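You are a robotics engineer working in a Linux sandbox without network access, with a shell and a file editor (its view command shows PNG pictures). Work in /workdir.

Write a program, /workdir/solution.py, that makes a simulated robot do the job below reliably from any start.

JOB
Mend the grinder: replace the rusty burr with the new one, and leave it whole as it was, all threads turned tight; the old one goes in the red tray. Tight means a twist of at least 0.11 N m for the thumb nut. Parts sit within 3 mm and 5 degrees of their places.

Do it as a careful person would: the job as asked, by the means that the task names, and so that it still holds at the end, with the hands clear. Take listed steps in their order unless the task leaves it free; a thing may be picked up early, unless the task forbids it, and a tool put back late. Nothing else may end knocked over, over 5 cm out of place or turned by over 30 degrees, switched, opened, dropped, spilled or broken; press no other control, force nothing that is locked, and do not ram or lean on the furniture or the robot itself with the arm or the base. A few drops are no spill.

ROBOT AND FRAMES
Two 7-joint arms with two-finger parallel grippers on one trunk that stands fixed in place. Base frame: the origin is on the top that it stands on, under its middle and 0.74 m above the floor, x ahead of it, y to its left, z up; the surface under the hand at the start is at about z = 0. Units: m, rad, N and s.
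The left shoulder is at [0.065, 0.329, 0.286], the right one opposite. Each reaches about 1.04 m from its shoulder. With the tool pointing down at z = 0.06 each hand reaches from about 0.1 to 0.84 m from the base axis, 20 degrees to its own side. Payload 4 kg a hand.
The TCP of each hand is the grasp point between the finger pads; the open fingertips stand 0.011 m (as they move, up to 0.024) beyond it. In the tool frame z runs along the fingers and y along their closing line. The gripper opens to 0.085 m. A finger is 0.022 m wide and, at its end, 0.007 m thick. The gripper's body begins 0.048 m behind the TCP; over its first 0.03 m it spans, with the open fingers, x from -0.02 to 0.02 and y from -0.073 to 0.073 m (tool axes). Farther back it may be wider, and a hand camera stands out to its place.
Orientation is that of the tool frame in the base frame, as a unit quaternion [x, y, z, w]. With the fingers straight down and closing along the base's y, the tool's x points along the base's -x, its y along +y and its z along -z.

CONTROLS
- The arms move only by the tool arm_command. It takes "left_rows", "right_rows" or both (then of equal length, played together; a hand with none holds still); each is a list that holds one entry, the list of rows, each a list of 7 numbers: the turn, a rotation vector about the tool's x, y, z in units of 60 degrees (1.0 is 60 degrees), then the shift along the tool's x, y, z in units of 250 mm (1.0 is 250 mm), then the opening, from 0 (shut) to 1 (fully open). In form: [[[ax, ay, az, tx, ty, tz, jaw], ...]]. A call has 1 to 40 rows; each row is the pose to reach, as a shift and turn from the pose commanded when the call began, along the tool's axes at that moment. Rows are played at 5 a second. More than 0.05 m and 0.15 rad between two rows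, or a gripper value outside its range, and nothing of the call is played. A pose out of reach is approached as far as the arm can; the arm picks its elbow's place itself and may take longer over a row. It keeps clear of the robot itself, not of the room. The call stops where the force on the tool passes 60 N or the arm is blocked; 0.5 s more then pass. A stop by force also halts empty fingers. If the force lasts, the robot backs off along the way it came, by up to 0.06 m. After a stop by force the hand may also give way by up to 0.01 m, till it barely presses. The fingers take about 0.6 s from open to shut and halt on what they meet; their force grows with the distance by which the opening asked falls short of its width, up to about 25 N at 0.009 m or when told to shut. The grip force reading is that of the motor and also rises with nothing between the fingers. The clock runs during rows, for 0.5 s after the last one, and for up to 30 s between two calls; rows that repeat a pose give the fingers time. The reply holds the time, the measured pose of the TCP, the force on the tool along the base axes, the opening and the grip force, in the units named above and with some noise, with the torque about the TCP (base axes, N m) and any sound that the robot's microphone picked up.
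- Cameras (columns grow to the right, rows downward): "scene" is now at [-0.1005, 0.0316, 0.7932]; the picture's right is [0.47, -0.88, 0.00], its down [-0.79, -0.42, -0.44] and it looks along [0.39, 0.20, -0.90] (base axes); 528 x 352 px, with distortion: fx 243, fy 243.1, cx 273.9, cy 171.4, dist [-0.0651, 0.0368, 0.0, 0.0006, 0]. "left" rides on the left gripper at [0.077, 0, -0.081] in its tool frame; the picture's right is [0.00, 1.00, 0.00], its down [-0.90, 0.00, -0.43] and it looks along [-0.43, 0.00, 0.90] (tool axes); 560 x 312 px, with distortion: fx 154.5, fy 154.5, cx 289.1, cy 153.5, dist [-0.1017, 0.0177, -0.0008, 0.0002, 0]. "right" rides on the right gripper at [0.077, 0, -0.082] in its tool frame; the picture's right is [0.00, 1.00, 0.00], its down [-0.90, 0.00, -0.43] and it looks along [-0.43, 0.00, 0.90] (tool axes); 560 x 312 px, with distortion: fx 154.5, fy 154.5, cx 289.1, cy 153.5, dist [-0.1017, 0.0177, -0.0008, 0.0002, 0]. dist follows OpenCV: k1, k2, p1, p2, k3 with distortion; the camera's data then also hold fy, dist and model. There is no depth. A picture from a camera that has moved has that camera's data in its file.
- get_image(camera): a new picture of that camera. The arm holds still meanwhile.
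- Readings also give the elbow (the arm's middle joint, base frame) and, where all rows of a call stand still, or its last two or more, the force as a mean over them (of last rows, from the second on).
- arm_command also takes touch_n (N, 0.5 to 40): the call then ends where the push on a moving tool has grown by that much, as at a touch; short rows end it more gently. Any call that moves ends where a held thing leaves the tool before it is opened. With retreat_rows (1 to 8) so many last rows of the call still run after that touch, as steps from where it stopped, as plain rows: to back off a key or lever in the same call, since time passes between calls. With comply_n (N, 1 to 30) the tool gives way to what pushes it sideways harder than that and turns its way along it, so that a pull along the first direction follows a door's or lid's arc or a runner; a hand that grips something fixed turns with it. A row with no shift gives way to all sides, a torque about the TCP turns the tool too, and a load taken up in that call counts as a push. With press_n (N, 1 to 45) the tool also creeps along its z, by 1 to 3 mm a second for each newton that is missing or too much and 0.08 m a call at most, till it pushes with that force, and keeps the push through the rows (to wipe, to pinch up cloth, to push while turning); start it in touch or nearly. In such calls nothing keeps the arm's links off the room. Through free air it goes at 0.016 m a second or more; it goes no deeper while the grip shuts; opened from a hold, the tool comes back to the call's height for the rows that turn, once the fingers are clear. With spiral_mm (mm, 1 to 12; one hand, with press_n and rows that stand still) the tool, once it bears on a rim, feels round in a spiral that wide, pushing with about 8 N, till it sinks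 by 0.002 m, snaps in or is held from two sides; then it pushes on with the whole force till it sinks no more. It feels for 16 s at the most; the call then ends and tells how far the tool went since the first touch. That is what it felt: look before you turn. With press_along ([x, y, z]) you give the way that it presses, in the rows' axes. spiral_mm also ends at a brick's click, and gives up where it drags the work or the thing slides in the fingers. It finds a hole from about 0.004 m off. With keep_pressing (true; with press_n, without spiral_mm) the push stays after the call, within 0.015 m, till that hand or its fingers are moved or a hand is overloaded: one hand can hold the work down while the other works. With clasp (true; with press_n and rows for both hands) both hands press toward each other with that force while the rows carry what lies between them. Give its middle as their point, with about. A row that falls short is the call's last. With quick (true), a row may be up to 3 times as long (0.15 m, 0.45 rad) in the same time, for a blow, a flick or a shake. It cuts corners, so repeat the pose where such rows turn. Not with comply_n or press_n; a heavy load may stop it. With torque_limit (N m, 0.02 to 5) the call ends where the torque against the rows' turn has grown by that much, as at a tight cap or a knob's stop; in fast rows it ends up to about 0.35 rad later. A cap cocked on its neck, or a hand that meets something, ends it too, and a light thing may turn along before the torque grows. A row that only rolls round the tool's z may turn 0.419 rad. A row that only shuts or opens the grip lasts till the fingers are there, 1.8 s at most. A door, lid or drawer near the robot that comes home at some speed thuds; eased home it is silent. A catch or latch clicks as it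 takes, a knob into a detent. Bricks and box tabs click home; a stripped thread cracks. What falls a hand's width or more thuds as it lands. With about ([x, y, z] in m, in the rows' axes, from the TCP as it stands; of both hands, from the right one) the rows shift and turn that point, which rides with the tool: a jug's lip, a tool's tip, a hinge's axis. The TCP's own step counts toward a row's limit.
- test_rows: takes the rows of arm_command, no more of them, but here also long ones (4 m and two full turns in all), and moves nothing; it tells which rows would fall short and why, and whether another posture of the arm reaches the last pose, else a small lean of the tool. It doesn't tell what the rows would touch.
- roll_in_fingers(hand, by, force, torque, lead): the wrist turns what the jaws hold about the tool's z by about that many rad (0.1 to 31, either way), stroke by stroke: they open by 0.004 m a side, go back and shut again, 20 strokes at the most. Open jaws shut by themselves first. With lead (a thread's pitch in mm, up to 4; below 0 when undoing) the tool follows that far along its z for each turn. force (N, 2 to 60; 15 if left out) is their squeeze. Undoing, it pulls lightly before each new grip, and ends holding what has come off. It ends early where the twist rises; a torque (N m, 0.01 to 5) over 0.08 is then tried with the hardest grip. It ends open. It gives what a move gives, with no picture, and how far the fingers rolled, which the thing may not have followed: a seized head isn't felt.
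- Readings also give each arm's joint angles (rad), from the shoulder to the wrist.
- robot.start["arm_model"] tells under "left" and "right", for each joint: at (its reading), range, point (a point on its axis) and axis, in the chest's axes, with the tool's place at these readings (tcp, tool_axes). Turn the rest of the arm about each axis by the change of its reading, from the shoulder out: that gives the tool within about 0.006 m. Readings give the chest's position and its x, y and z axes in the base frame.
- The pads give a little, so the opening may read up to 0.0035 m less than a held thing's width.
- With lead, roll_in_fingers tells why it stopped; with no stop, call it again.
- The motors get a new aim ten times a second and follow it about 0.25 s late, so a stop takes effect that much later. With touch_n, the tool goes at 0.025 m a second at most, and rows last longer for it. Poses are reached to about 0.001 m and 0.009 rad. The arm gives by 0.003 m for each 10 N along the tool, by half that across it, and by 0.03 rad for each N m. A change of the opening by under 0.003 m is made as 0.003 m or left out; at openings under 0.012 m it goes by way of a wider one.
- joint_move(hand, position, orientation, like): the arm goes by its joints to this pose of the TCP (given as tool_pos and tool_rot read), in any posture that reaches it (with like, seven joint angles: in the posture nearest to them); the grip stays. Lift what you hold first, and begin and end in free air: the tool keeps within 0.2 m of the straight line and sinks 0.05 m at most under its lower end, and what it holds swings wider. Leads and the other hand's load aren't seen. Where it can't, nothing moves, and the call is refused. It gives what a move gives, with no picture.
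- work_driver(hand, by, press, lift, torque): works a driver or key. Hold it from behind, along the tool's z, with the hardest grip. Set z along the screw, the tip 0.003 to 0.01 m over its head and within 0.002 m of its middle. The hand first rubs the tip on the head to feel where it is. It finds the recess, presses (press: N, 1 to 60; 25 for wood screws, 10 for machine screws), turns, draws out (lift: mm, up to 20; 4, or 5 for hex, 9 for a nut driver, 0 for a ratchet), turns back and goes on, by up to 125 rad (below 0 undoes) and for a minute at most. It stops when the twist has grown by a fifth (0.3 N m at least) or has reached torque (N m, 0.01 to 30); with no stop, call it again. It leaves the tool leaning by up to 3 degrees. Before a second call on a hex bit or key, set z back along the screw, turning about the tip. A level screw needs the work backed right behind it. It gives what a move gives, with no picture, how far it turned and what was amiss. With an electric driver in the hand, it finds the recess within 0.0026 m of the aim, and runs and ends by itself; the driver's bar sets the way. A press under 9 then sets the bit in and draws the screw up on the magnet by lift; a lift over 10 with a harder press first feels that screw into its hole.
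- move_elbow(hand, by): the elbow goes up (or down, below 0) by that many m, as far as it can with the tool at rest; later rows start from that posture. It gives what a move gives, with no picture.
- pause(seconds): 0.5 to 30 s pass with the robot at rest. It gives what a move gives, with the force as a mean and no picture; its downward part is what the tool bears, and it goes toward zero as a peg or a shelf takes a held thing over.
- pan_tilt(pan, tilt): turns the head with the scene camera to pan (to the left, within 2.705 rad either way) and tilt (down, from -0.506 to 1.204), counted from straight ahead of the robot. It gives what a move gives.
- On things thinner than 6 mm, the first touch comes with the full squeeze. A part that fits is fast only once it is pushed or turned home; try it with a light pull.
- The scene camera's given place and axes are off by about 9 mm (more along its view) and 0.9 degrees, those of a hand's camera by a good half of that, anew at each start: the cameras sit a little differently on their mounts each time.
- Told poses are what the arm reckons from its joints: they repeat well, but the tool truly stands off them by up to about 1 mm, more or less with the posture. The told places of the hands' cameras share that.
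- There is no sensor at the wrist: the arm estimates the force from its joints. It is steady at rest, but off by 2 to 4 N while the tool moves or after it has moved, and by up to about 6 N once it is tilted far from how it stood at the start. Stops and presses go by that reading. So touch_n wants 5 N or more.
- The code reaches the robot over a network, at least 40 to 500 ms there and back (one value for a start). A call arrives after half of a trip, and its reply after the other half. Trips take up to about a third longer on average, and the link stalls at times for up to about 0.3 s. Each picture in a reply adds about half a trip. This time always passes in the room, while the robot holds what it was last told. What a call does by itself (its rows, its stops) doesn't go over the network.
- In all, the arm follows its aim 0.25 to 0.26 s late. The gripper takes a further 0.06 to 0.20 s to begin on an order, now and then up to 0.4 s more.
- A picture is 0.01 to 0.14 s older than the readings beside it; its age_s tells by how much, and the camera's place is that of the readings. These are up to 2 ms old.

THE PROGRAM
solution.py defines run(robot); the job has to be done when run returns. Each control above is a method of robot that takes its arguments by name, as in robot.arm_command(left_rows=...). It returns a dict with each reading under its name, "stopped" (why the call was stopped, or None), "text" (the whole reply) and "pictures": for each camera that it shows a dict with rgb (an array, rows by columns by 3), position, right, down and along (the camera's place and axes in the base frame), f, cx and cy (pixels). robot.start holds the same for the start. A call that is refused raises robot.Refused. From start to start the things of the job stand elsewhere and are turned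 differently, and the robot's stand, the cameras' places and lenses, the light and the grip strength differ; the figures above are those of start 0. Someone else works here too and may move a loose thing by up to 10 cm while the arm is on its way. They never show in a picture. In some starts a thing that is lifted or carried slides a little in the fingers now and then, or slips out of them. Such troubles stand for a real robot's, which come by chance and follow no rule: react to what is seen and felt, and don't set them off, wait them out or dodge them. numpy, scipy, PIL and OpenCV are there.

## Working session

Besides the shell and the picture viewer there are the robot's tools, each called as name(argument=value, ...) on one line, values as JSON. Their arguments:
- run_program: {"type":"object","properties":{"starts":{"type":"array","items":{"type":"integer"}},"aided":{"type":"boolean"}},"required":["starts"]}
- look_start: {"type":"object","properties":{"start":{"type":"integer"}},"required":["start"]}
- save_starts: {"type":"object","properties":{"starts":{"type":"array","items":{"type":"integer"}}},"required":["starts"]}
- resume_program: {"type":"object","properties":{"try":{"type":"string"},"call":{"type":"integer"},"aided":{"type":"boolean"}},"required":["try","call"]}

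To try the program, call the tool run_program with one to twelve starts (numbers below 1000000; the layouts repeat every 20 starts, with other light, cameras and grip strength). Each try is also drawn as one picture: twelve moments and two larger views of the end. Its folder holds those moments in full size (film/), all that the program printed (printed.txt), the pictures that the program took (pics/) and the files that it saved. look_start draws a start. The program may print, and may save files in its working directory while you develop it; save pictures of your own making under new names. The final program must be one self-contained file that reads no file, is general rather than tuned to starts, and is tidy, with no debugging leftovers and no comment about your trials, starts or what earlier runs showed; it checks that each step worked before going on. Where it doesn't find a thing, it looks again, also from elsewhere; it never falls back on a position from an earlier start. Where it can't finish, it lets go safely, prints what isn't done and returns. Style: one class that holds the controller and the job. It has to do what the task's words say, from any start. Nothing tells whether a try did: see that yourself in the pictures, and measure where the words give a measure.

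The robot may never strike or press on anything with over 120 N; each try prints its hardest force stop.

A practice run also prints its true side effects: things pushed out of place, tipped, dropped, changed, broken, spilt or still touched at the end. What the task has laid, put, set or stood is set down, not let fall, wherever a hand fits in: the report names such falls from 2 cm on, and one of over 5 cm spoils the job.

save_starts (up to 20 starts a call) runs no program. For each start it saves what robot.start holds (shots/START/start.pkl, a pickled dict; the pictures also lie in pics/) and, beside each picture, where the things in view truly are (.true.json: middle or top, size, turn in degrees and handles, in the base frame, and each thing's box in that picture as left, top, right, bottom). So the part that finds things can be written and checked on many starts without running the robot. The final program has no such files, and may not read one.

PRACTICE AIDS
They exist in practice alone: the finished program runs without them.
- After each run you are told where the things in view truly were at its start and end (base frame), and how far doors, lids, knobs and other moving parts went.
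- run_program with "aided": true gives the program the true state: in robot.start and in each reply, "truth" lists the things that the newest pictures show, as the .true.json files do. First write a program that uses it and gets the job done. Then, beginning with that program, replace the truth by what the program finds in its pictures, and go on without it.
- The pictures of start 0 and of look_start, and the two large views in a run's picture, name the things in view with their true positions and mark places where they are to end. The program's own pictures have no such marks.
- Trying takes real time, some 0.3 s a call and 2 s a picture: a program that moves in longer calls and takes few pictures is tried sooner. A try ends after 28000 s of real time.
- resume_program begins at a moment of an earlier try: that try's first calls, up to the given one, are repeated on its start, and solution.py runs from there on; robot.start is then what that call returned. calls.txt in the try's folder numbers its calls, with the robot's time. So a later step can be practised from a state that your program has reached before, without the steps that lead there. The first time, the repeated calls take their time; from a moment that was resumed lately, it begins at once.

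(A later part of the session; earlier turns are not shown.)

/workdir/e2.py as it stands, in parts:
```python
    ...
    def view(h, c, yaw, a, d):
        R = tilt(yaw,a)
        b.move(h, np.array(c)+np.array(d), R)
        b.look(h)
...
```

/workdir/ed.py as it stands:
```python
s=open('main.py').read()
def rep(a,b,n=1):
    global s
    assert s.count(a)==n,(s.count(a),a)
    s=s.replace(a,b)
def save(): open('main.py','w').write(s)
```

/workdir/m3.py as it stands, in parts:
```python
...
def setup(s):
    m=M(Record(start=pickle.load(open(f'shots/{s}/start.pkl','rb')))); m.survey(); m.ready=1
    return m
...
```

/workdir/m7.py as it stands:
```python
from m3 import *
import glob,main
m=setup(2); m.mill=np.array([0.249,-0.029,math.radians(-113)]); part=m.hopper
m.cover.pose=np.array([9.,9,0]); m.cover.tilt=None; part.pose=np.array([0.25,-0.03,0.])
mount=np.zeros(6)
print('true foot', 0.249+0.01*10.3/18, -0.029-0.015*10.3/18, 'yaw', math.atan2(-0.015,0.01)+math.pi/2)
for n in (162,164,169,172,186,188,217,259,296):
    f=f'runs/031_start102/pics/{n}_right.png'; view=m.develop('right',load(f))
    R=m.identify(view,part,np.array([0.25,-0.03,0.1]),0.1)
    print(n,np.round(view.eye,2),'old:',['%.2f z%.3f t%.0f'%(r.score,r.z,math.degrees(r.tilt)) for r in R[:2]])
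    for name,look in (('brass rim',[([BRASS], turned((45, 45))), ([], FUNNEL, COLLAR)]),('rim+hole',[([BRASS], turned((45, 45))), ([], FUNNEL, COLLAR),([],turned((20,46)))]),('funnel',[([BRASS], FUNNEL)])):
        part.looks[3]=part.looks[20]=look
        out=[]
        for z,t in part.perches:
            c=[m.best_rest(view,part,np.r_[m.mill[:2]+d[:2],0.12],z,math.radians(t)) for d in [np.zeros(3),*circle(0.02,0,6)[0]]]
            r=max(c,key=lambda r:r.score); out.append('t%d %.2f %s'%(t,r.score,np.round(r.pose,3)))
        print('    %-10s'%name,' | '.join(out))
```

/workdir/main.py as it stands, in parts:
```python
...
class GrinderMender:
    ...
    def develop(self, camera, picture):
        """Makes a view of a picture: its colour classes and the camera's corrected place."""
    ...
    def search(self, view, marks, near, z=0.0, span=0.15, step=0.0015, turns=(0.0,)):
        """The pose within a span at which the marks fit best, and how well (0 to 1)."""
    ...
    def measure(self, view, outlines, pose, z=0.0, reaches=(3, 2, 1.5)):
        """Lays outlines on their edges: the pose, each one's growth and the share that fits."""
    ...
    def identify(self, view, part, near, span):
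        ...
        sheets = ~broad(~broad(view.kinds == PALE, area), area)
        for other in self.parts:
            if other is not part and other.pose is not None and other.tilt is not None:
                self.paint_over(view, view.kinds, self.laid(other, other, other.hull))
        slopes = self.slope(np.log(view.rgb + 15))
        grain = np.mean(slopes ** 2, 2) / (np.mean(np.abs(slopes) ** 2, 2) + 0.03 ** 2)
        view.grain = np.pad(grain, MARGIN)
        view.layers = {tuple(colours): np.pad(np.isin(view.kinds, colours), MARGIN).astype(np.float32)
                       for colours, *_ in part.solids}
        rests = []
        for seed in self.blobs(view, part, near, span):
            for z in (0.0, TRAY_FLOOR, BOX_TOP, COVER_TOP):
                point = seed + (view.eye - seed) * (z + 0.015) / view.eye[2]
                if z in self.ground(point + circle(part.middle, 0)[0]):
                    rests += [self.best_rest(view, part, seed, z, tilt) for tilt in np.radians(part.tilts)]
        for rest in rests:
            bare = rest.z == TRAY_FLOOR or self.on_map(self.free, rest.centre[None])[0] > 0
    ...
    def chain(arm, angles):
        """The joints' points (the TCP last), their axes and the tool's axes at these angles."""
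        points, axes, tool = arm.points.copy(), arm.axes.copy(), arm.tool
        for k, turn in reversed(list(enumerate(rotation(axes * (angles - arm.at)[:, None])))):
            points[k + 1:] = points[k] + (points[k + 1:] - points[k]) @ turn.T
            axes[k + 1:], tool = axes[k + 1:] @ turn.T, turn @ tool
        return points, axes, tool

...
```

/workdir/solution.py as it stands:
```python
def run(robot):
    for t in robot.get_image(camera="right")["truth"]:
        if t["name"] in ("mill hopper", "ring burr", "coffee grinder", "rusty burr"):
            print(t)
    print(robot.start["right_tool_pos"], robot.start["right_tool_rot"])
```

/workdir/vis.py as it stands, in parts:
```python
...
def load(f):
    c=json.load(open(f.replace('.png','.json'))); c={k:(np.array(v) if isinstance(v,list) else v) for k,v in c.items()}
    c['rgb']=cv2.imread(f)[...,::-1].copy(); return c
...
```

```bash
cd /workdir; cat > ed9.py <<'E'
from ed import *
rep('''                       for colours, *_ in part.solids}''','''                       for colours, *_ in itertools.chain(part.solids, *part.looks.values())}''')
save()
E
python3 ed9.py; python3 m7.py
```

```text
true foot 0.25472222222222224 -0.03758333333333334 yaw 0.5880026035475675
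162 [ 0.25 -0.03  0.33] old: ['0.44 z0.062 t0', '0.40 z0.062 t180']
    brass rim  t3 0.52 [ 0.26  -0.045  4.974] | t20 0.68 [ 0.268 -0.035  5.603]
    rim+hole   t3 0.48 [ 0.255 -0.037  3.77 ] | t20 0.53 [ 0.257 -0.056  2.985]
    funnel     t3 0.53 [ 0.256 -0.044  0.995] | t20 0.68 [ 0.262 -0.033  6.074]
164 [ 0.32 -0.13  0.34] old: ['0.45 z0.062 t0', '0.41 z0.062 t0']
    brass rim  t3 0.69 [ 0.269 -0.058  5.131] | t20 0.74 [ 0.255 -0.057  1.728]
    rim+hole   t3 0.65 [ 0.269 -0.061  3.456] | t20 0.70 [ 0.278 -0.045  5.498]
    funnel     t3 0.65 [ 0.271 -0.058  2.67 ] | t20 0.73 [ 0.256 -0.058  1.833]
169 [0.31 0.07 0.34] old: ['0.41 z0.062 t0', '0.39 z0.062 t68']
    brass rim  t3 0.45 [ 0.269 -0.025  5.603] | t20 0.54 [ 0.28  -0.027  4.974]
    rim+hole   t3 0.36 [ 0.27  -0.043  5.917] | t20 0.41 [ 0.26  -0.028  0.471]
    funnel     t3 0.43 [ 0.267 -0.023  4.451] | t20 0.51 [ 0.282 -0.027  4.503]
172 [ 0.14 -0.02  0.34] old: ['0.52 z0.000 t0', '0.51 z0.000 t180']
    brass rim  t3 0.61 [ 0.246 -0.036  0.628] | t20 0.71 [ 0.247 -0.038  0.733]
    rim+hole   t3 0.48 [ 0.244 -0.037  1.571] | t20 0.56 [ 0.25  -0.04   0.733]
    funnel     t3 0.61 [ 0.245 -0.038  4.451] | t20 0.67 [ 0.248 -0.033  0.   ]
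186 [0.25 0.02 0.22] old: ['0.46 z0.000 t68', '0.41 z0.062 t0']
    brass rim  t3 0.44 [ 0.253 -0.024  2.042] | t20 0.59 [ 0.264 -0.037  0.314]
    rim+hole   t3 0.35 [ 0.269 -0.029  1.1  ] | t20 0.51 [ 0.26  -0.036  0.   ]
    funnel     t3 0.45 [ 0.254 -0.024  2.094] | t20 0.57 [ 0.254 -0.031  0.   ]
188 [ 0.32 -0.08  0.3 ] old: ['0.48 z0.062 t0', '0.37 z0.062 t68']
    brass rim  t3 0.61 [ 0.273 -0.047  3.665] | t20 0.68 [ 0.264 -0.06   2.67 ]
    rim+hole   t3 0.59 [ 0.273 -0.048  3.979] | t20 0.66 [ 0.264 -0.062  2.827]
    funnel     t3 0.60 [ 0.271 -0.045  1.204] | t20 0.70 [ 0.274 -0.042  5.76 ]
217 [ 0.31 -0.08  0.34] old: ['0.48 z0.062 t0', '0.34 z0.062 t68']
    brass rim  t3 0.60 [ 0.269 -0.055  4.608] | t20 0.75 [ 0.261 -0.061  2.67 ]
    rim+hole   t3 0.55 [ 0.269 -0.044  5.184] | t20 0.73 [ 0.262 -0.061  2.88 ]
    funnel     t3 0.57 [ 0.272 -0.043  5.917] | t20 0.74 [ 0.263 -0.061  2.827]
259 [ 0.25 -0.08  0.34] old: ['0.48 z0.062 t0', '0.47 z0.062 t180']
    brass rim  t3 0.58 [ 0.257 -0.047  0.733] | t20 0.72 [ 0.265 -0.062  3.822]
    rim+hole   t3 0.51 [ 0.251 -0.043  5.655] | t20 0.61 [ 0.264 -0.062  3.665]
    funnel     t3 0.58 [ 0.258 -0.056  3.456] | t20 0.71 [ 0.265 -0.062  3.822]
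296 [ 0.34 -0.08  0.22] old: ['0.42 z0.000 t68', '0.41 z0.062 t0']
    brass rim  t3 0.53 [ 0.266 -0.048  5.288] | t20 0.53 [ 0.262 -0.05   2.409]
    rim+hole   t3 0.42 [ 0.265 -0.049  5.55 ] | t20 0.46 [ 0.263 -0.049  2.356]
    funnel     t3 0.00 [ 0.246 -0.025 -0.157] | t20 0.48 [ 0.269 -0.052  2.566]
```

```bash
cd /workdir; cp main_v7.py main.py; cat > m7.py <<'E'
from m3 import *
import glob,main
m=setup(2); m.mill=np.array([0.249,-0.029,math.radians(-113)]); part=m.hopper
print('true rim', 0.249+0.01*25.7/18, -0.029-0.015*25.7/18)
for n in (150,162,164,169,172,186,188,217,259,296,313,342):
    f=f'runs/031_start102/pics/{n}_right.png'; view=m.develop('right',load(f))
    pose,score=m.search(view,part.marks,m.mill,0.08,0.04)
    p2,g,q=m.measure(view,part.outlines,pose,0.08)
    print(n,np.round(view.eye,2),np.round(pose,3),'%.2f'%score,np.round(p2,3),np.round(g,4),'%.2f'%q)
E
python3 m7.py
```

```text
true rim 0.2632777777777778 -0.050416666666666665
150 [ 0.25 -0.03  0.33] [ 0.249 -0.029 -1.972] 1.02 [ 0.247 -0.028 -1.972] [0.0001] 0.37
162 [ 0.25 -0.03  0.33] [ 0.26  -0.041 -1.972] 0.95 [ 0.26  -0.044 -1.972] [-0.0014] 0.49
164 [ 0.32 -0.13  0.34] [ 0.272 -0.058 -1.972] 0.96 [ 0.266 -0.057 -1.972] [0.0004] 0.44
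169 [0.31 0.07 0.34] [ 0.261 -0.029 -1.972] 0.78 [ 0.265 -0.032 -1.972] [-0.001] 0.31
172 [ 0.14 -0.02  0.34] [ 0.249 -0.04  -1.972] 0.90 [ 0.248 -0.038 -1.972] [0.0014] 0.39
186 [0.25 0.02 0.22] [ 0.254 -0.031 -1.972] 0.75 [ 0.253 -0.03  -1.972] [0.0004] 0.28
188 [ 0.32 -0.08  0.3 ] [ 0.272 -0.047 -1.972] 0.95 [ 0.269 -0.048 -1.972] [-0.0003] 0.38
217 [ 0.31 -0.08  0.34] [ 0.268 -0.047 -1.972] 0.97 [ 0.267 -0.048 -1.972] [-0.0003] 0.48
259 [ 0.25 -0.08  0.34] [ 0.255 -0.048 -1.972] 0.97 [ 0.257 -0.051 -1.972] [-0.001] 0.52
296 [ 0.34 -0.08  0.22] [ 0.268 -0.047 -1.972] 0.82 [ 0.269 -0.047 -1.972] [-0.0002] 0.07
313 [ 0.26 -0.05  0.34] [ 0.238 -0.029 -1.972] 0.49 [ 0.237 -0.029 -1.972] [-0.0003] 0.13
342 [0.34 0.28 0.26] [ 0.249 -0.029 -1.972] 0.02 [ 0.249 -0.029 -1.972] [0.] 0.00
```

```bash
cd /workdir && cmp main.py main_v7.py && cp main.py solution.py && wc -l main.py && sed -n 1,380p main.py
```

```text
1572 main.py
"""Mends a hand coffee grinder: takes it apart, swaps the cone burr and builds it up again.

A thing's pose is (x, y, yaw). A loose part also has z, the height of what it lies on, and a tilt
about its own x, which is None while unknown; a part on the spindle has no pose.
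A stance of the hand is (x, y, z, yaw, lean): the TCP, the heading of the side that faces away
from the hand's camera, and how far the hand leans that way.
"""
import contextlib
import itertools
import math
from types import SimpleNamespace as Record

import cv2
import numpy as np
from numpy.lib.stride_tricks import sliding_window_view
from scipy import ndimage, optimize
from scipy.spatial.transform import Rotation

UP = np.array([0.0, 0.0, 1.0])


def heading(angle):
    """Level unit vectors."""
    return np.stack([np.cos(angle), np.sin(angle), np.zeros(np.shape(angle))], -1)


def wrap(angle, period=math.tau):
    return (angle + period / 2) % period - period / 2


def dot(a, b):
    return np.sum(a * b, -1)


def norm(a):
    return np.linalg.norm(a, axis=-1)


def rotation(vector):
    return Rotation.from_rotvec(vector).as_matrix()


def broad(mask, least):
    """The patches of a mask that have more than so many cells."""
    patches = ndimage.label(mask)[0]
    return mask & (np.bincount(patches.ravel())[patches] > least)


def rise(height):
    """An upward step of a stance."""
    return np.array([0.0, 0.0, height, 0.0, 0.0])


def at_height(stance, z):
    return np.r_[stance[:2], z, stance[3:]]


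def tool_axes(stance):
    yaw, lean = stance[..., 3], stance[..., 4:]
    y = heading(yaw + math.pi / 2)
    z = -np.sin(lean) * heading(yaw) - np.cos(lean) * UP
    return np.stack([np.cross(y, z), y, z], -1)


def circle(radius, z, count=24, x=0.0, gap=0.0):
    """Points with outward normals, less an opening toward +x; a negative radius faces inward."""
    normals = heading(gap + (np.arange(count) + 0.5) * (math.tau - 2 * gap) / count)
    return radius * normals + [x, 0.0, z], normals


def sides(half_width, z, along, headings):
    """Points with outward normals on straight edges that face the given headings."""
    angles = np.repeat(headings, len(along))
    shifts = np.tile(along, len(headings))[:, None] * heading(angles + math.pi / 2)
    return half_width * heading(angles) + shifts + z * UP, heading(angles)


def corners(half_width, z, count):
    """The edges of a square near its corners."""
    along = np.linspace(0.034, 0.058, count)
    return sides(half_width, z, np.r_[-along, along], np.arange(4) * math.pi / 2)


def shank(half_width, z, count):
    """The two edges of the crank's arm."""
    points, normals = sides(half_width, z, np.linspace(-0.022, 0.022, count),
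                            [math.pi / 2, -math.pi / 2])
    return points + [0.042, 0.0, 0.0], normals


def turned(*profile, x=0.0):
    """Points on a convex body of revolution, from pairs of radius and height in mm."""
    return np.concatenate([circle(radius / 1000, z / 1000, 20, x)[0] for radius, z in profile])


# Colour classes. A palette row holds log R/G, log B/G and log brightness, less the table's.
TABLE, PALE, WOOD, RED, BLUE, BRASS, BLACK, UNSEEN = range(8)
PALETTE = np.float32([
    (TABLE, 0, 0, 0), (TABLE, 0.02, -0.03, -0.7), (TABLE, 0.04, 0.02, 0.3),
    (PALE, 0.22, 0.08, 0.45), (PALE, 0.22, 0.06, -0.25), (BLACK, 0.25, 0, -1.35),
    (WOOD, 0.58, -0.25, -0.6), (WOOD, 0.5, -0.2, -0.1), (RED, 1.05, 0, -0.6),
    (BLUE, -0.06, 0.42, -0.4), (BRASS, 0.45, -0.8, -0.1), (BRASS, 0.36, -0.5, 0.3)])
GROUND, GREY, RUST = (TABLE, BLUE, RED), (PALE, BLACK), (WOOD, RED)

# Colour channels that fall from the inside of an outline to its outside.
REDDER, YELLOWER, GREYER, BRIGHTER = np.float32(
    [(1, -1, 0), (1, 0, -1), (0.6, -1, 0.4), (0.7, 0.3, 0)])


def other_than(*kinds):
    return [kind for kind in range(UNSEEN) if kind not in kinds]


# A thing is searched by its marks (where which colours show) and measured by its outlines.
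MILL_MARKS = [(circle(0.005, 0.163), [BRASS]), (circle(0.033, 0.12), GREY),
              (circle(0.058, 0.03), [WOOD]), (circle(0.14, 0.03), GROUND)]
BOX_MARKS = [(corners(0.059, 0.062, 5), [WOOD]), (corners(0.067, 0.062, 5), other_than(WOOD))]
BOX_OUTLINE = (corners(0.063, 0.062, 18), REDDER)
MILL_OUTLINES = [BOX_OUTLINE, (circle(0.0455, 0.122, 140), -YELLOWER),
                 (circle(0.0133, 0.164, 70), YELLOWER)]
TRAY_MARKS = {colour: [(circle(0.056, 0.01), [colour]), (circle(0.035, 0.005), [colour]),
                       (circle(0.098, 0.01), [TABLE])] for colour in (RED, BLUE)}
RIM_MARKS = [(corners(0.061, 0.025, 5), RUST), (corners(0.069, 0.025, 5), other_than(RED))]

# Parts, top down. seat: height of the foot when built in. hold, ahead, aside, lean: the grip,
# from the foot's middle. The low parts are taken with a lean so that the palm clears the spindle.
# A fallen part rests at one of its tilts, in degrees, and is known by its solids (colours and
# convex pieces), or by its looks at that tilt. It falls back on its foot from the tilt "settle".
# A pinch has a point (x, z), a width and the angles to the part's axis from which the fingers can
# come. A cross grip, at one tilt, has a point and a width; it only serves to move the part.
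PART = dict(ahead=0.0, aside=0.0, lean=0.0, middle=0.0, play=0.003, pinch_play=0.009,
            tilts=[0], looks={}, settle=15, cross={})
BURR = dict(seat=0.062, radius=0.021, hold=0.05, opening=0.034, width=0.0179, ahead=0.006,
            lean=math.radians(30), tilts=[0, 109], settle=39, pinches=[(0, 0.032, 0.018, 0, 140)],
            cross={109: [(0, 0.018, 0.036)]})
CONE, STEM = turned((20.5, 0), (20.5, 2), (9, 22)), turned((9, 22), (9, 36))
FUNNEL, COLLAR = turned((28, 12), (45, 39), (45, 45)), turned((28, 0), (28, 12))
SLEEVE = turned((25.5, 0), (25.5, 23))
ARM = np.array(list(itertools.product((0.01, 0.091), (-0.0065, 0.0065), (0.001, 0.004))))
PARTS = [
    dict(name="thumb nut", seat=0.148, radius=0.014, hold=0.027, opening=0.038, width=0.0265,
         play=0.002, pinch_play=0.002,
         marks=[(circle(0.0105, 0.016), [BRASS]), (circle(0.004, 0.019), [BRASS, PALE]),
                (circle(0.0175, 0.014), other_than(BRASS))],
         outlines=[(circle(0.0133, 0.016, 70), YELLOWER)],
         solids=[([BRASS], turned((13.5, 5.5), (13.5, 16), (7, 19)), turned((9, 0), (9, 5)))],
         tilts=[0, 90], settle=20,
         pinches=[(0, 0.0115, 0.0265, 0, 210)], cross={90: [(0, 0.0095, 0.019)]}),
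    dict(name="crank", seat=0.136, radius=0.056, hold=0.026, opening=0.04, width=0.0232,
         middle=0.0425, play=0.0016,
         marks=[(shank(0.003, 0.01, 8), GREY), (circle(0.009, 0.012), GREY),
                (circle(0.008, 0.024, x=0.084), RUST), (shank(0.011, 0.01, 8), GROUND),
                (circle(0.016, 0.012, gap=1.0), GROUND)],
         outlines=[(circle(0.012, 0.012, 70, gap=1.0), GREYER), (shank(0.007, 0.01, 20), GREYER),
                   (circle(0.013, 0.022, 40, x=0.084), REDDER)],
         solids=[([WOOD], turned((6, 12), (12, 19), (12, 29), (8, 34), x=0.084),
                  turned((5, 4), (6, 12), x=0.084)), (GREY, turned((12, 0), (12, 11)), ARM)],
         tilts=[0, 74, -74, 147, -147, 180], pinches=[(0.084, 0.025, 0.024, 0, 125)],
         cross={180: [(0.084, 0.025, 0.024)]}),
    dict(name="cover", seat=0.113, radius=0.046, hold=0.036, opening=0.04, width=0.0237,
         marks=[(circle(0.042, 0.009), GREY), (circle(0.022, 0.009), GREY),
                (circle(0.05, 0.009), other_than(*GREY))],
         outlines=[(circle(0.0455, 0.009, 140), GREYER)],
         solids=[(GREY, turned((41, 0), (45.5, 6), (45.5, 9)), turned((12, 9), (12, 23)))],
         pinches=[(0, 0.022, 0.024, 0, 30)]),
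    dict(name="hopper", seat=0.074, radius=0.046, hold=0.0615, opening=0.018, width=0.0045,
         aside=0.0432,
         marks=[(circle(0.03, 0.03), [BRASS]), (circle(0.042, 0.045), [BRASS, WOOD]),
                (circle(0.05, 0.045), other_than(BRASS))],
         outlines=[(circle(0.045, 0.045, 140), YELLOWER)],
         solids=[([BRASS, WOOD], FUNNEL, COLLAR)], tilts=[0, 68, 180],
         looks={180: [([BRASS, WOOD], COLLAR), ([], FUNNEL), ([], turned((22, -1)))]},
         pinches=[(0.0432, 0.048, 0.005, 0, 70), (-0.0432, 0.048, 0.005, 0, 70), (0, 0.001, 0.056, 80, 210)]),
    dict(name="ring burr", seat=0.062, radius=0.026, hold=0.037, opening=0.066, width=0.0509,
         ahead=0.004, lean=math.radians(30), play=0.002, pinch_play=0.002,
         marks=[(circle(0.0225, 0.023), [PALE]), (circle(0.03, 0.023), other_than(PALE)),
                (circle(0.011, 0.023), other_than(PALE))],
         outlines=[(circle(0.0255, 0.023, 100), GREYER), (circle(-0.0195, 0.023, 80), BRIGHTER)],
         solids=[([PALE], turned((25.5, 23))), ([], SLEEVE), ([], turned((19.5, 24)))],
         looks={90: [([PALE], SLEEVE)],
                180: [([PALE], turned((25.3, 0))), ([], SLEEVE), ([], turned((22, -1))),
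                      ([], turned((14.4, -2)))]},
         tilts=[0, 90, 180], settle=30,
         pinches=[(0, 0.0115, 0.0505, 0, 210)], cross={90: [(0, 0.0115, 0.023)]}),
    dict(BURR, name="rusty burr",
         marks=[(circle(0.016, 0.005), RUST), (circle(0.011, 0.015), RUST),
                (circle(0.025, 0.005), other_than(*RUST))],
         outlines=[(circle(0.0205, 0.002, 80), REDDER)],
         solids=[([WOOD], CONE, STEM)]),
    dict(BURR, name="new burr",
         marks=[(circle(0.0072, 0.036), [PALE]), (circle(0.002, 0.036), other_than(PALE)),
                (circle(0.028, 0.004), GROUND)],
         outlines=[(circle(0.009, 0.036, 50), BRIGHTER), (circle(-0.0053, 0.036, 30), BRIGHTER)],
         solids=[([PALE], STEM), ([], CONE), ([], turned((20.5, 0))), ([], turned((5.3, 36)))])]

OTHER = {"left": "right", "right": "left"}
JAW_SPAN = 0.085
FINGERTIP = 0.0235     # how far the nearly shut fingers stand beyond the TCP
LEANS = (-0.65, 0.85)  # between these the hand and its camera stay off the table
TRAY_FLOOR, BOX_TOP, COVER_TOP = 0.004, 0.062, 0.122
OVER_MILL = 0.19       # a foot at this height clears the whole grinder
OVER_TABLE = 0.075     # and at this one all that lies on the table
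OVER_LEAFLET = 0.3
SPINDLE_TOP = 0.159
SPINDLE_GAP = 0.012    # fingers that shut further than this over the grinder have only its spindle
PITCH = 0.001
MOST_TURNS = 12
ROLL_STEP = 0.25
MARGIN = 30            # pixels round a picture, for drawings that jut out of it
AWKWARD = 10           # the effort beyond which a stance is out of the question
LIKELY = 0.52          # the score beyond which a patch is taken for a part
TIGHT = 0.25           # N m
MAP_CELL, MAP_CORNER, MAP_SHAPE = 0.01, np.array([-0.3, -0.95]), (150, 190)
MAST = [(0.0, 0.0, 0.065, 0.12), (-0.02, 0.0, 0.035, 0.35), (-0.07, 0.0, 0.05, 1.0)]
# Balls (x, y, z, radius) that wrap the hand, in the tool frame.
HAND_BALLS = np.array([
    (0, 0.025, 0, 0.018), (0, -0.025, 0, 0.018), (0, 0.045, -0.055, 0.03),
    (0, -0.045, -0.055, 0.03), (0.07, 0.025, -0.1, 0.035), (0.07, -0.025, -0.1, 0.035),
    (0, 0, -0.12, 0.045), (0, 0, -0.2, 0.05), (0, 0, -0.3, 0.055)])


class GrinderMender:
    """Finds the things, drives one arm and does the job. A part that is lost raises LookupError."""

    def __init__(self, robot):
        self.robot = robot
        self.reading = robot.start
        self.arms = {hand: self.read_arm(hand) for hand in OTHER}
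        self.mounts = {camera: np.zeros(6) for camera in ("scene", "left", "right")}
        self.parts = [Record(**{**PART, **part}, pose=None, z=part["seat"], tilt=0.0, off=0.0, turn=0.0,
                             hull=np.vstack([piece for solid in part["solids"] for piece in solid[1:]]))
                      for part in PARTS]
        self.nut, self.crank, self.cover, self.hopper, self.ring, self.rusty, self.new = self.parts
        self.hand = self.shoulder = self.held = self.here = self.axes = None
        self.mill = self.nut_top = self.lost_at = None
        self.opening = JAW_SPAN
        self.views, self.trays, self.blocked, self.misses, self.snags = [], {}, [], [], np.zeros((0, 3))
        self.free = self.to_leaflet = self.to_wall = None

    # ------------------------------------------------------------------ seeing

    def develop(self, camera, picture):
        """Makes a view of a picture: its colour classes and the camera's corrected place."""
        rgb = picture["rgb"].astype(np.float32)
        soft = cv2.GaussianBlur(rgb, (0, 0), 0.7) + 3
        tone = np.log(np.dstack([soft[..., ::2] / soft[..., 1:2], soft.mean(2)]))
        green = (tone[..., :2].max(2) < -0.02) & (tone[..., :2].mean(2) < -0.12) & (tone[..., 2] > 3.6)
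        if green.any():
            tone -= np.median(tone[green], 0)
        apart = (tone[:, :, None] - PALETTE[:, 1:]) * np.float32([1, 1, 0.35])
        kinds = PALETTE[dot(apart, apart).argmin(2), 0].astype(np.uint8)
        view = Record(camera=camera, picture=picture, rgb=rgb, kinds=kinds, reading=self.reading)
        self.remount(view, self.mounts[camera])
        return view

    def look(self, camera=None):
        camera = camera or self.hand
        return self.develop(camera, self.robot.get_image(camera=camera)["pictures"][camera])

    @staticmethod
    def remount(view, mount):
        """Shifts and turns a view's camera in its own axes."""
        told = np.array([view.picture[key] for key in ("right", "down", "along")], float)
        view.eye = view.picture["position"] + mount[:3] @ told
        view.axes = rotation(mount[3:]) @ told

    @staticmethod
    def project(view, points):
        """Rows and columns at which points show."""
        lens = view.picture
        seen = (points - view.eye) @ view.axes.T
        x, y = (seen[..., k] / np.maximum(seen[..., 2], 1e-3) for k in (0, 1))
        k1, k2, p1, p2, k3 = lens["dist"]
        r2 = x * x + y * y
        scale = 1 + r2 * (k1 + r2 * (k2 + r2 * k3))
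        column = lens["cx"] + lens["f"] * (x * scale + 2 * p1 * x * y + p2 * (r2 + 2 * x * x))
        row = lens["cy"] + lens["fy"] * (y * scale + p1 * (r2 + 2 * y * y) + 2 * p2 * x * y)
        return np.where((r2 < 7) & (seen[..., 2] > 0.01), [row, column], -9.0)

    def sample(self, view, image, points, outside=0.0):
        return ndimage.map_coordinates(image.astype(np.float32), self.project(view, points),
                                       order=1, cval=outside)

    @staticmethod
    def placed(shape, pose, z=0.0):
        turn = rotation(pose[2] * UP)
        return shape[0] @ turn.T + [pose[0], pose[1], z], shape[1] @ turn.T

    def share(self, view, mark, pose, z=0.0):
        """How much of a mark shows its colours."""
        return self.sample(view, np.isin(view.kinds, mark[1]), self.placed(mark[0], pose, z)[0]).mean()

    def search(self, view, marks, near, z=0.0, span=0.15, step=0.0015, turns=(0.0,)):
        """The pose within a span at which the marks fit best, and how well (0 to 1)."""
        size = 2 * round(span / step) + 1
        layers = []
        for (points, _), kinds in marks:
            rim = int(norm(points[:, :2]).max() / step) + 1
            ticks = (np.arange(size + 2 * rim) - size // 2 - rim) * step
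            grid = np.meshgrid(near[0] + ticks, near[1] + ticks, z + points[0, 2], indexing="ij")
            layer = self.sample(view, np.isin(view.kinds, kinds), np.concatenate(grid, 2))
            layers.append((points, rim, cv2.GaussianBlur(layer, (0, 0), 0.8)))
        ticks = (np.arange(size) - size // 2) * step
        nearness = 1 - 0.05 * np.hypot(*np.meshgrid(ticks, ticks)) / span
        best = (np.array(near, float), 0.0)
        for yaw in near[2] + np.asarray(turns):
            score = 1.0
            for points, rim, layer in layers:
                cells = np.rint((points @ rotation(yaw * UP).T)[:, :2] / step).astype(int) + rim
                hits = sum(layer[i:i + size, j:j + size] for i, j in cells)
                score = score * (0.02 + hits / len(cells))
            score = score ** (1 / len(layers)) * nearness
            i, j = np.unravel_index(score.argmax(), score.shape)
            if score[i, j] > best[1]:
                best = (np.array([near[0] + ticks[i], near[1] + ticks[j], yaw]), score[i, j])
        return best

    def edges(self, view, outline, pose, z, reach):
        """Finds an outline's edge within some pixels along each of its normals."""
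        points, normals = self.placed(outline[0], pose, z)
        pixel = norm(points.mean(0) - view.eye) / view.picture["f"]
        steps = np.arange(-int(3 * reach) - 6, int(3 * reach) + 7) * pixel / 3
        probes = points[:, None] + steps[:, None] * normals[:, None]
        profile = self.sample(view, view.rgb @ outline[1], probes, np.nan)
        fall = np.nan_to_num(-3 * ndimage.gaussian_filter1d(profile, 2.0, axis=1, order=1))[:, 5:-5]
        peak = fall[:, 1:-1].argmax(1) + 1
        a, b, c = (fall[np.arange(len(fall)), peak + k] for k in (-1, 0, 1))
        found = (b > a) & (b >= c) & (b > 0)
        shift = steps[5 + peak] + found * pixel / 6 * (a - c) / np.minimum(a - 2 * b + c, -1e-6)
        weight = found * np.minimum(b / max(np.percentile(b, 60), 2), 1) ** 2
        return Record(points=points, normals=normals, shift=shift, weight=weight, pixel=pixel)

    def measure(self, view, outlines, pose, z=0.0, reaches=(3, 2, 1.5)):
        """Lays outlines on their edges: the pose, each one's growth and the share that fits."""
        pose = np.array(pose, float)
        for reach in reaches:
            slopes, shifts, weights = [], [], []
            for k, outline in enumerate(outlines):
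                edge = self.edges(view, outline, pose, z, reach)
                slope = np.zeros((len(edge.points), 3 + len(outlines)))
                slope[:, :2] = edge.normals[:, :2]
                slope[:, 2] = np.cross(edge.points - [*pose[:2], 0], edge.normals)[:, 2]
                slope[:, 3 + k] = 1
                slopes.append(slope / edge.pixel)
                shifts.append(edge.shift / edge.pixel)
                weights.append(edge.weight)
            slope, shift, weight = map(np.concatenate, (slopes, shifts, weights))
            prior = np.diag([1e4, 1e4, 10] + [3e5] * len(outlines))
            change = np.zeros(len(prior))
            for scatter in (2, 1, 0.6, 0.4, 0.4):
                trust = weight / (1 + ((shift - slope @ change) / scatter) ** 2) ** 2
                change = np.linalg.solve((slope.T * trust) @ slope + prior, slope.T @ (trust * shift))
            pose += change[:3]
        return pose, change[3:], np.mean((np.abs(shift - slope @ change) < 0.6) & (weight > 0.1))

    def solve_mount(self, views, poses):
        """Fits the hand camera's mount to views of the whole grinder; tells the misfit in pixels."""
        rays = []
        for view, pose in zip(views, poses):
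            for k, outline in enumerate(MILL_OUTLINES):
                own = self.measure(view, [outline], pose)[0]
                edge = self.edges(view, outline, own, 0.0, 1.5)
                seen = edge.points + edge.shift[:, None] * edge.normals - view.eye
                rays.append((view, k, seen @ view.axes.T, np.sqrt(edge.weight) / edge.pixel))

        def misfits(x):
            terms = [x[:3] / 0.01, x[3:6] / 0.02, x[9:] / 0.0005]
            for view, k, seen, weight in rays:
                self.remount(view, x[:6])
                (points, normals), ray = MILL_OUTLINES[k][0], seen @ view.axes
                hit = view.eye + ray * ((points[:, 2] - view.eye[2]) / ray[:, 2])[:, None]
                hit = (hit - [x[6], x[7], 0]) @ rotation(x[8] * UP)
                off = norm(hit[:, :2]) - norm(points[:, :2]) if k else dot(hit - points, normals)
                terms.append((off - x[9 + k]) * weight)
            return np.concatenate(terms)

        guess = np.r_[self.mounts[self.hand], poses[-1], np.zeros(len(MILL_OUTLINES))]
        fit = optimize.least_squares(misfits, guess, loss="soft_l1", f_scale=0.3, x_scale=0.001)
        return fit.x[:6], fit.x[6:9], np.percentile(np.abs(fit.fun), 75)
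```

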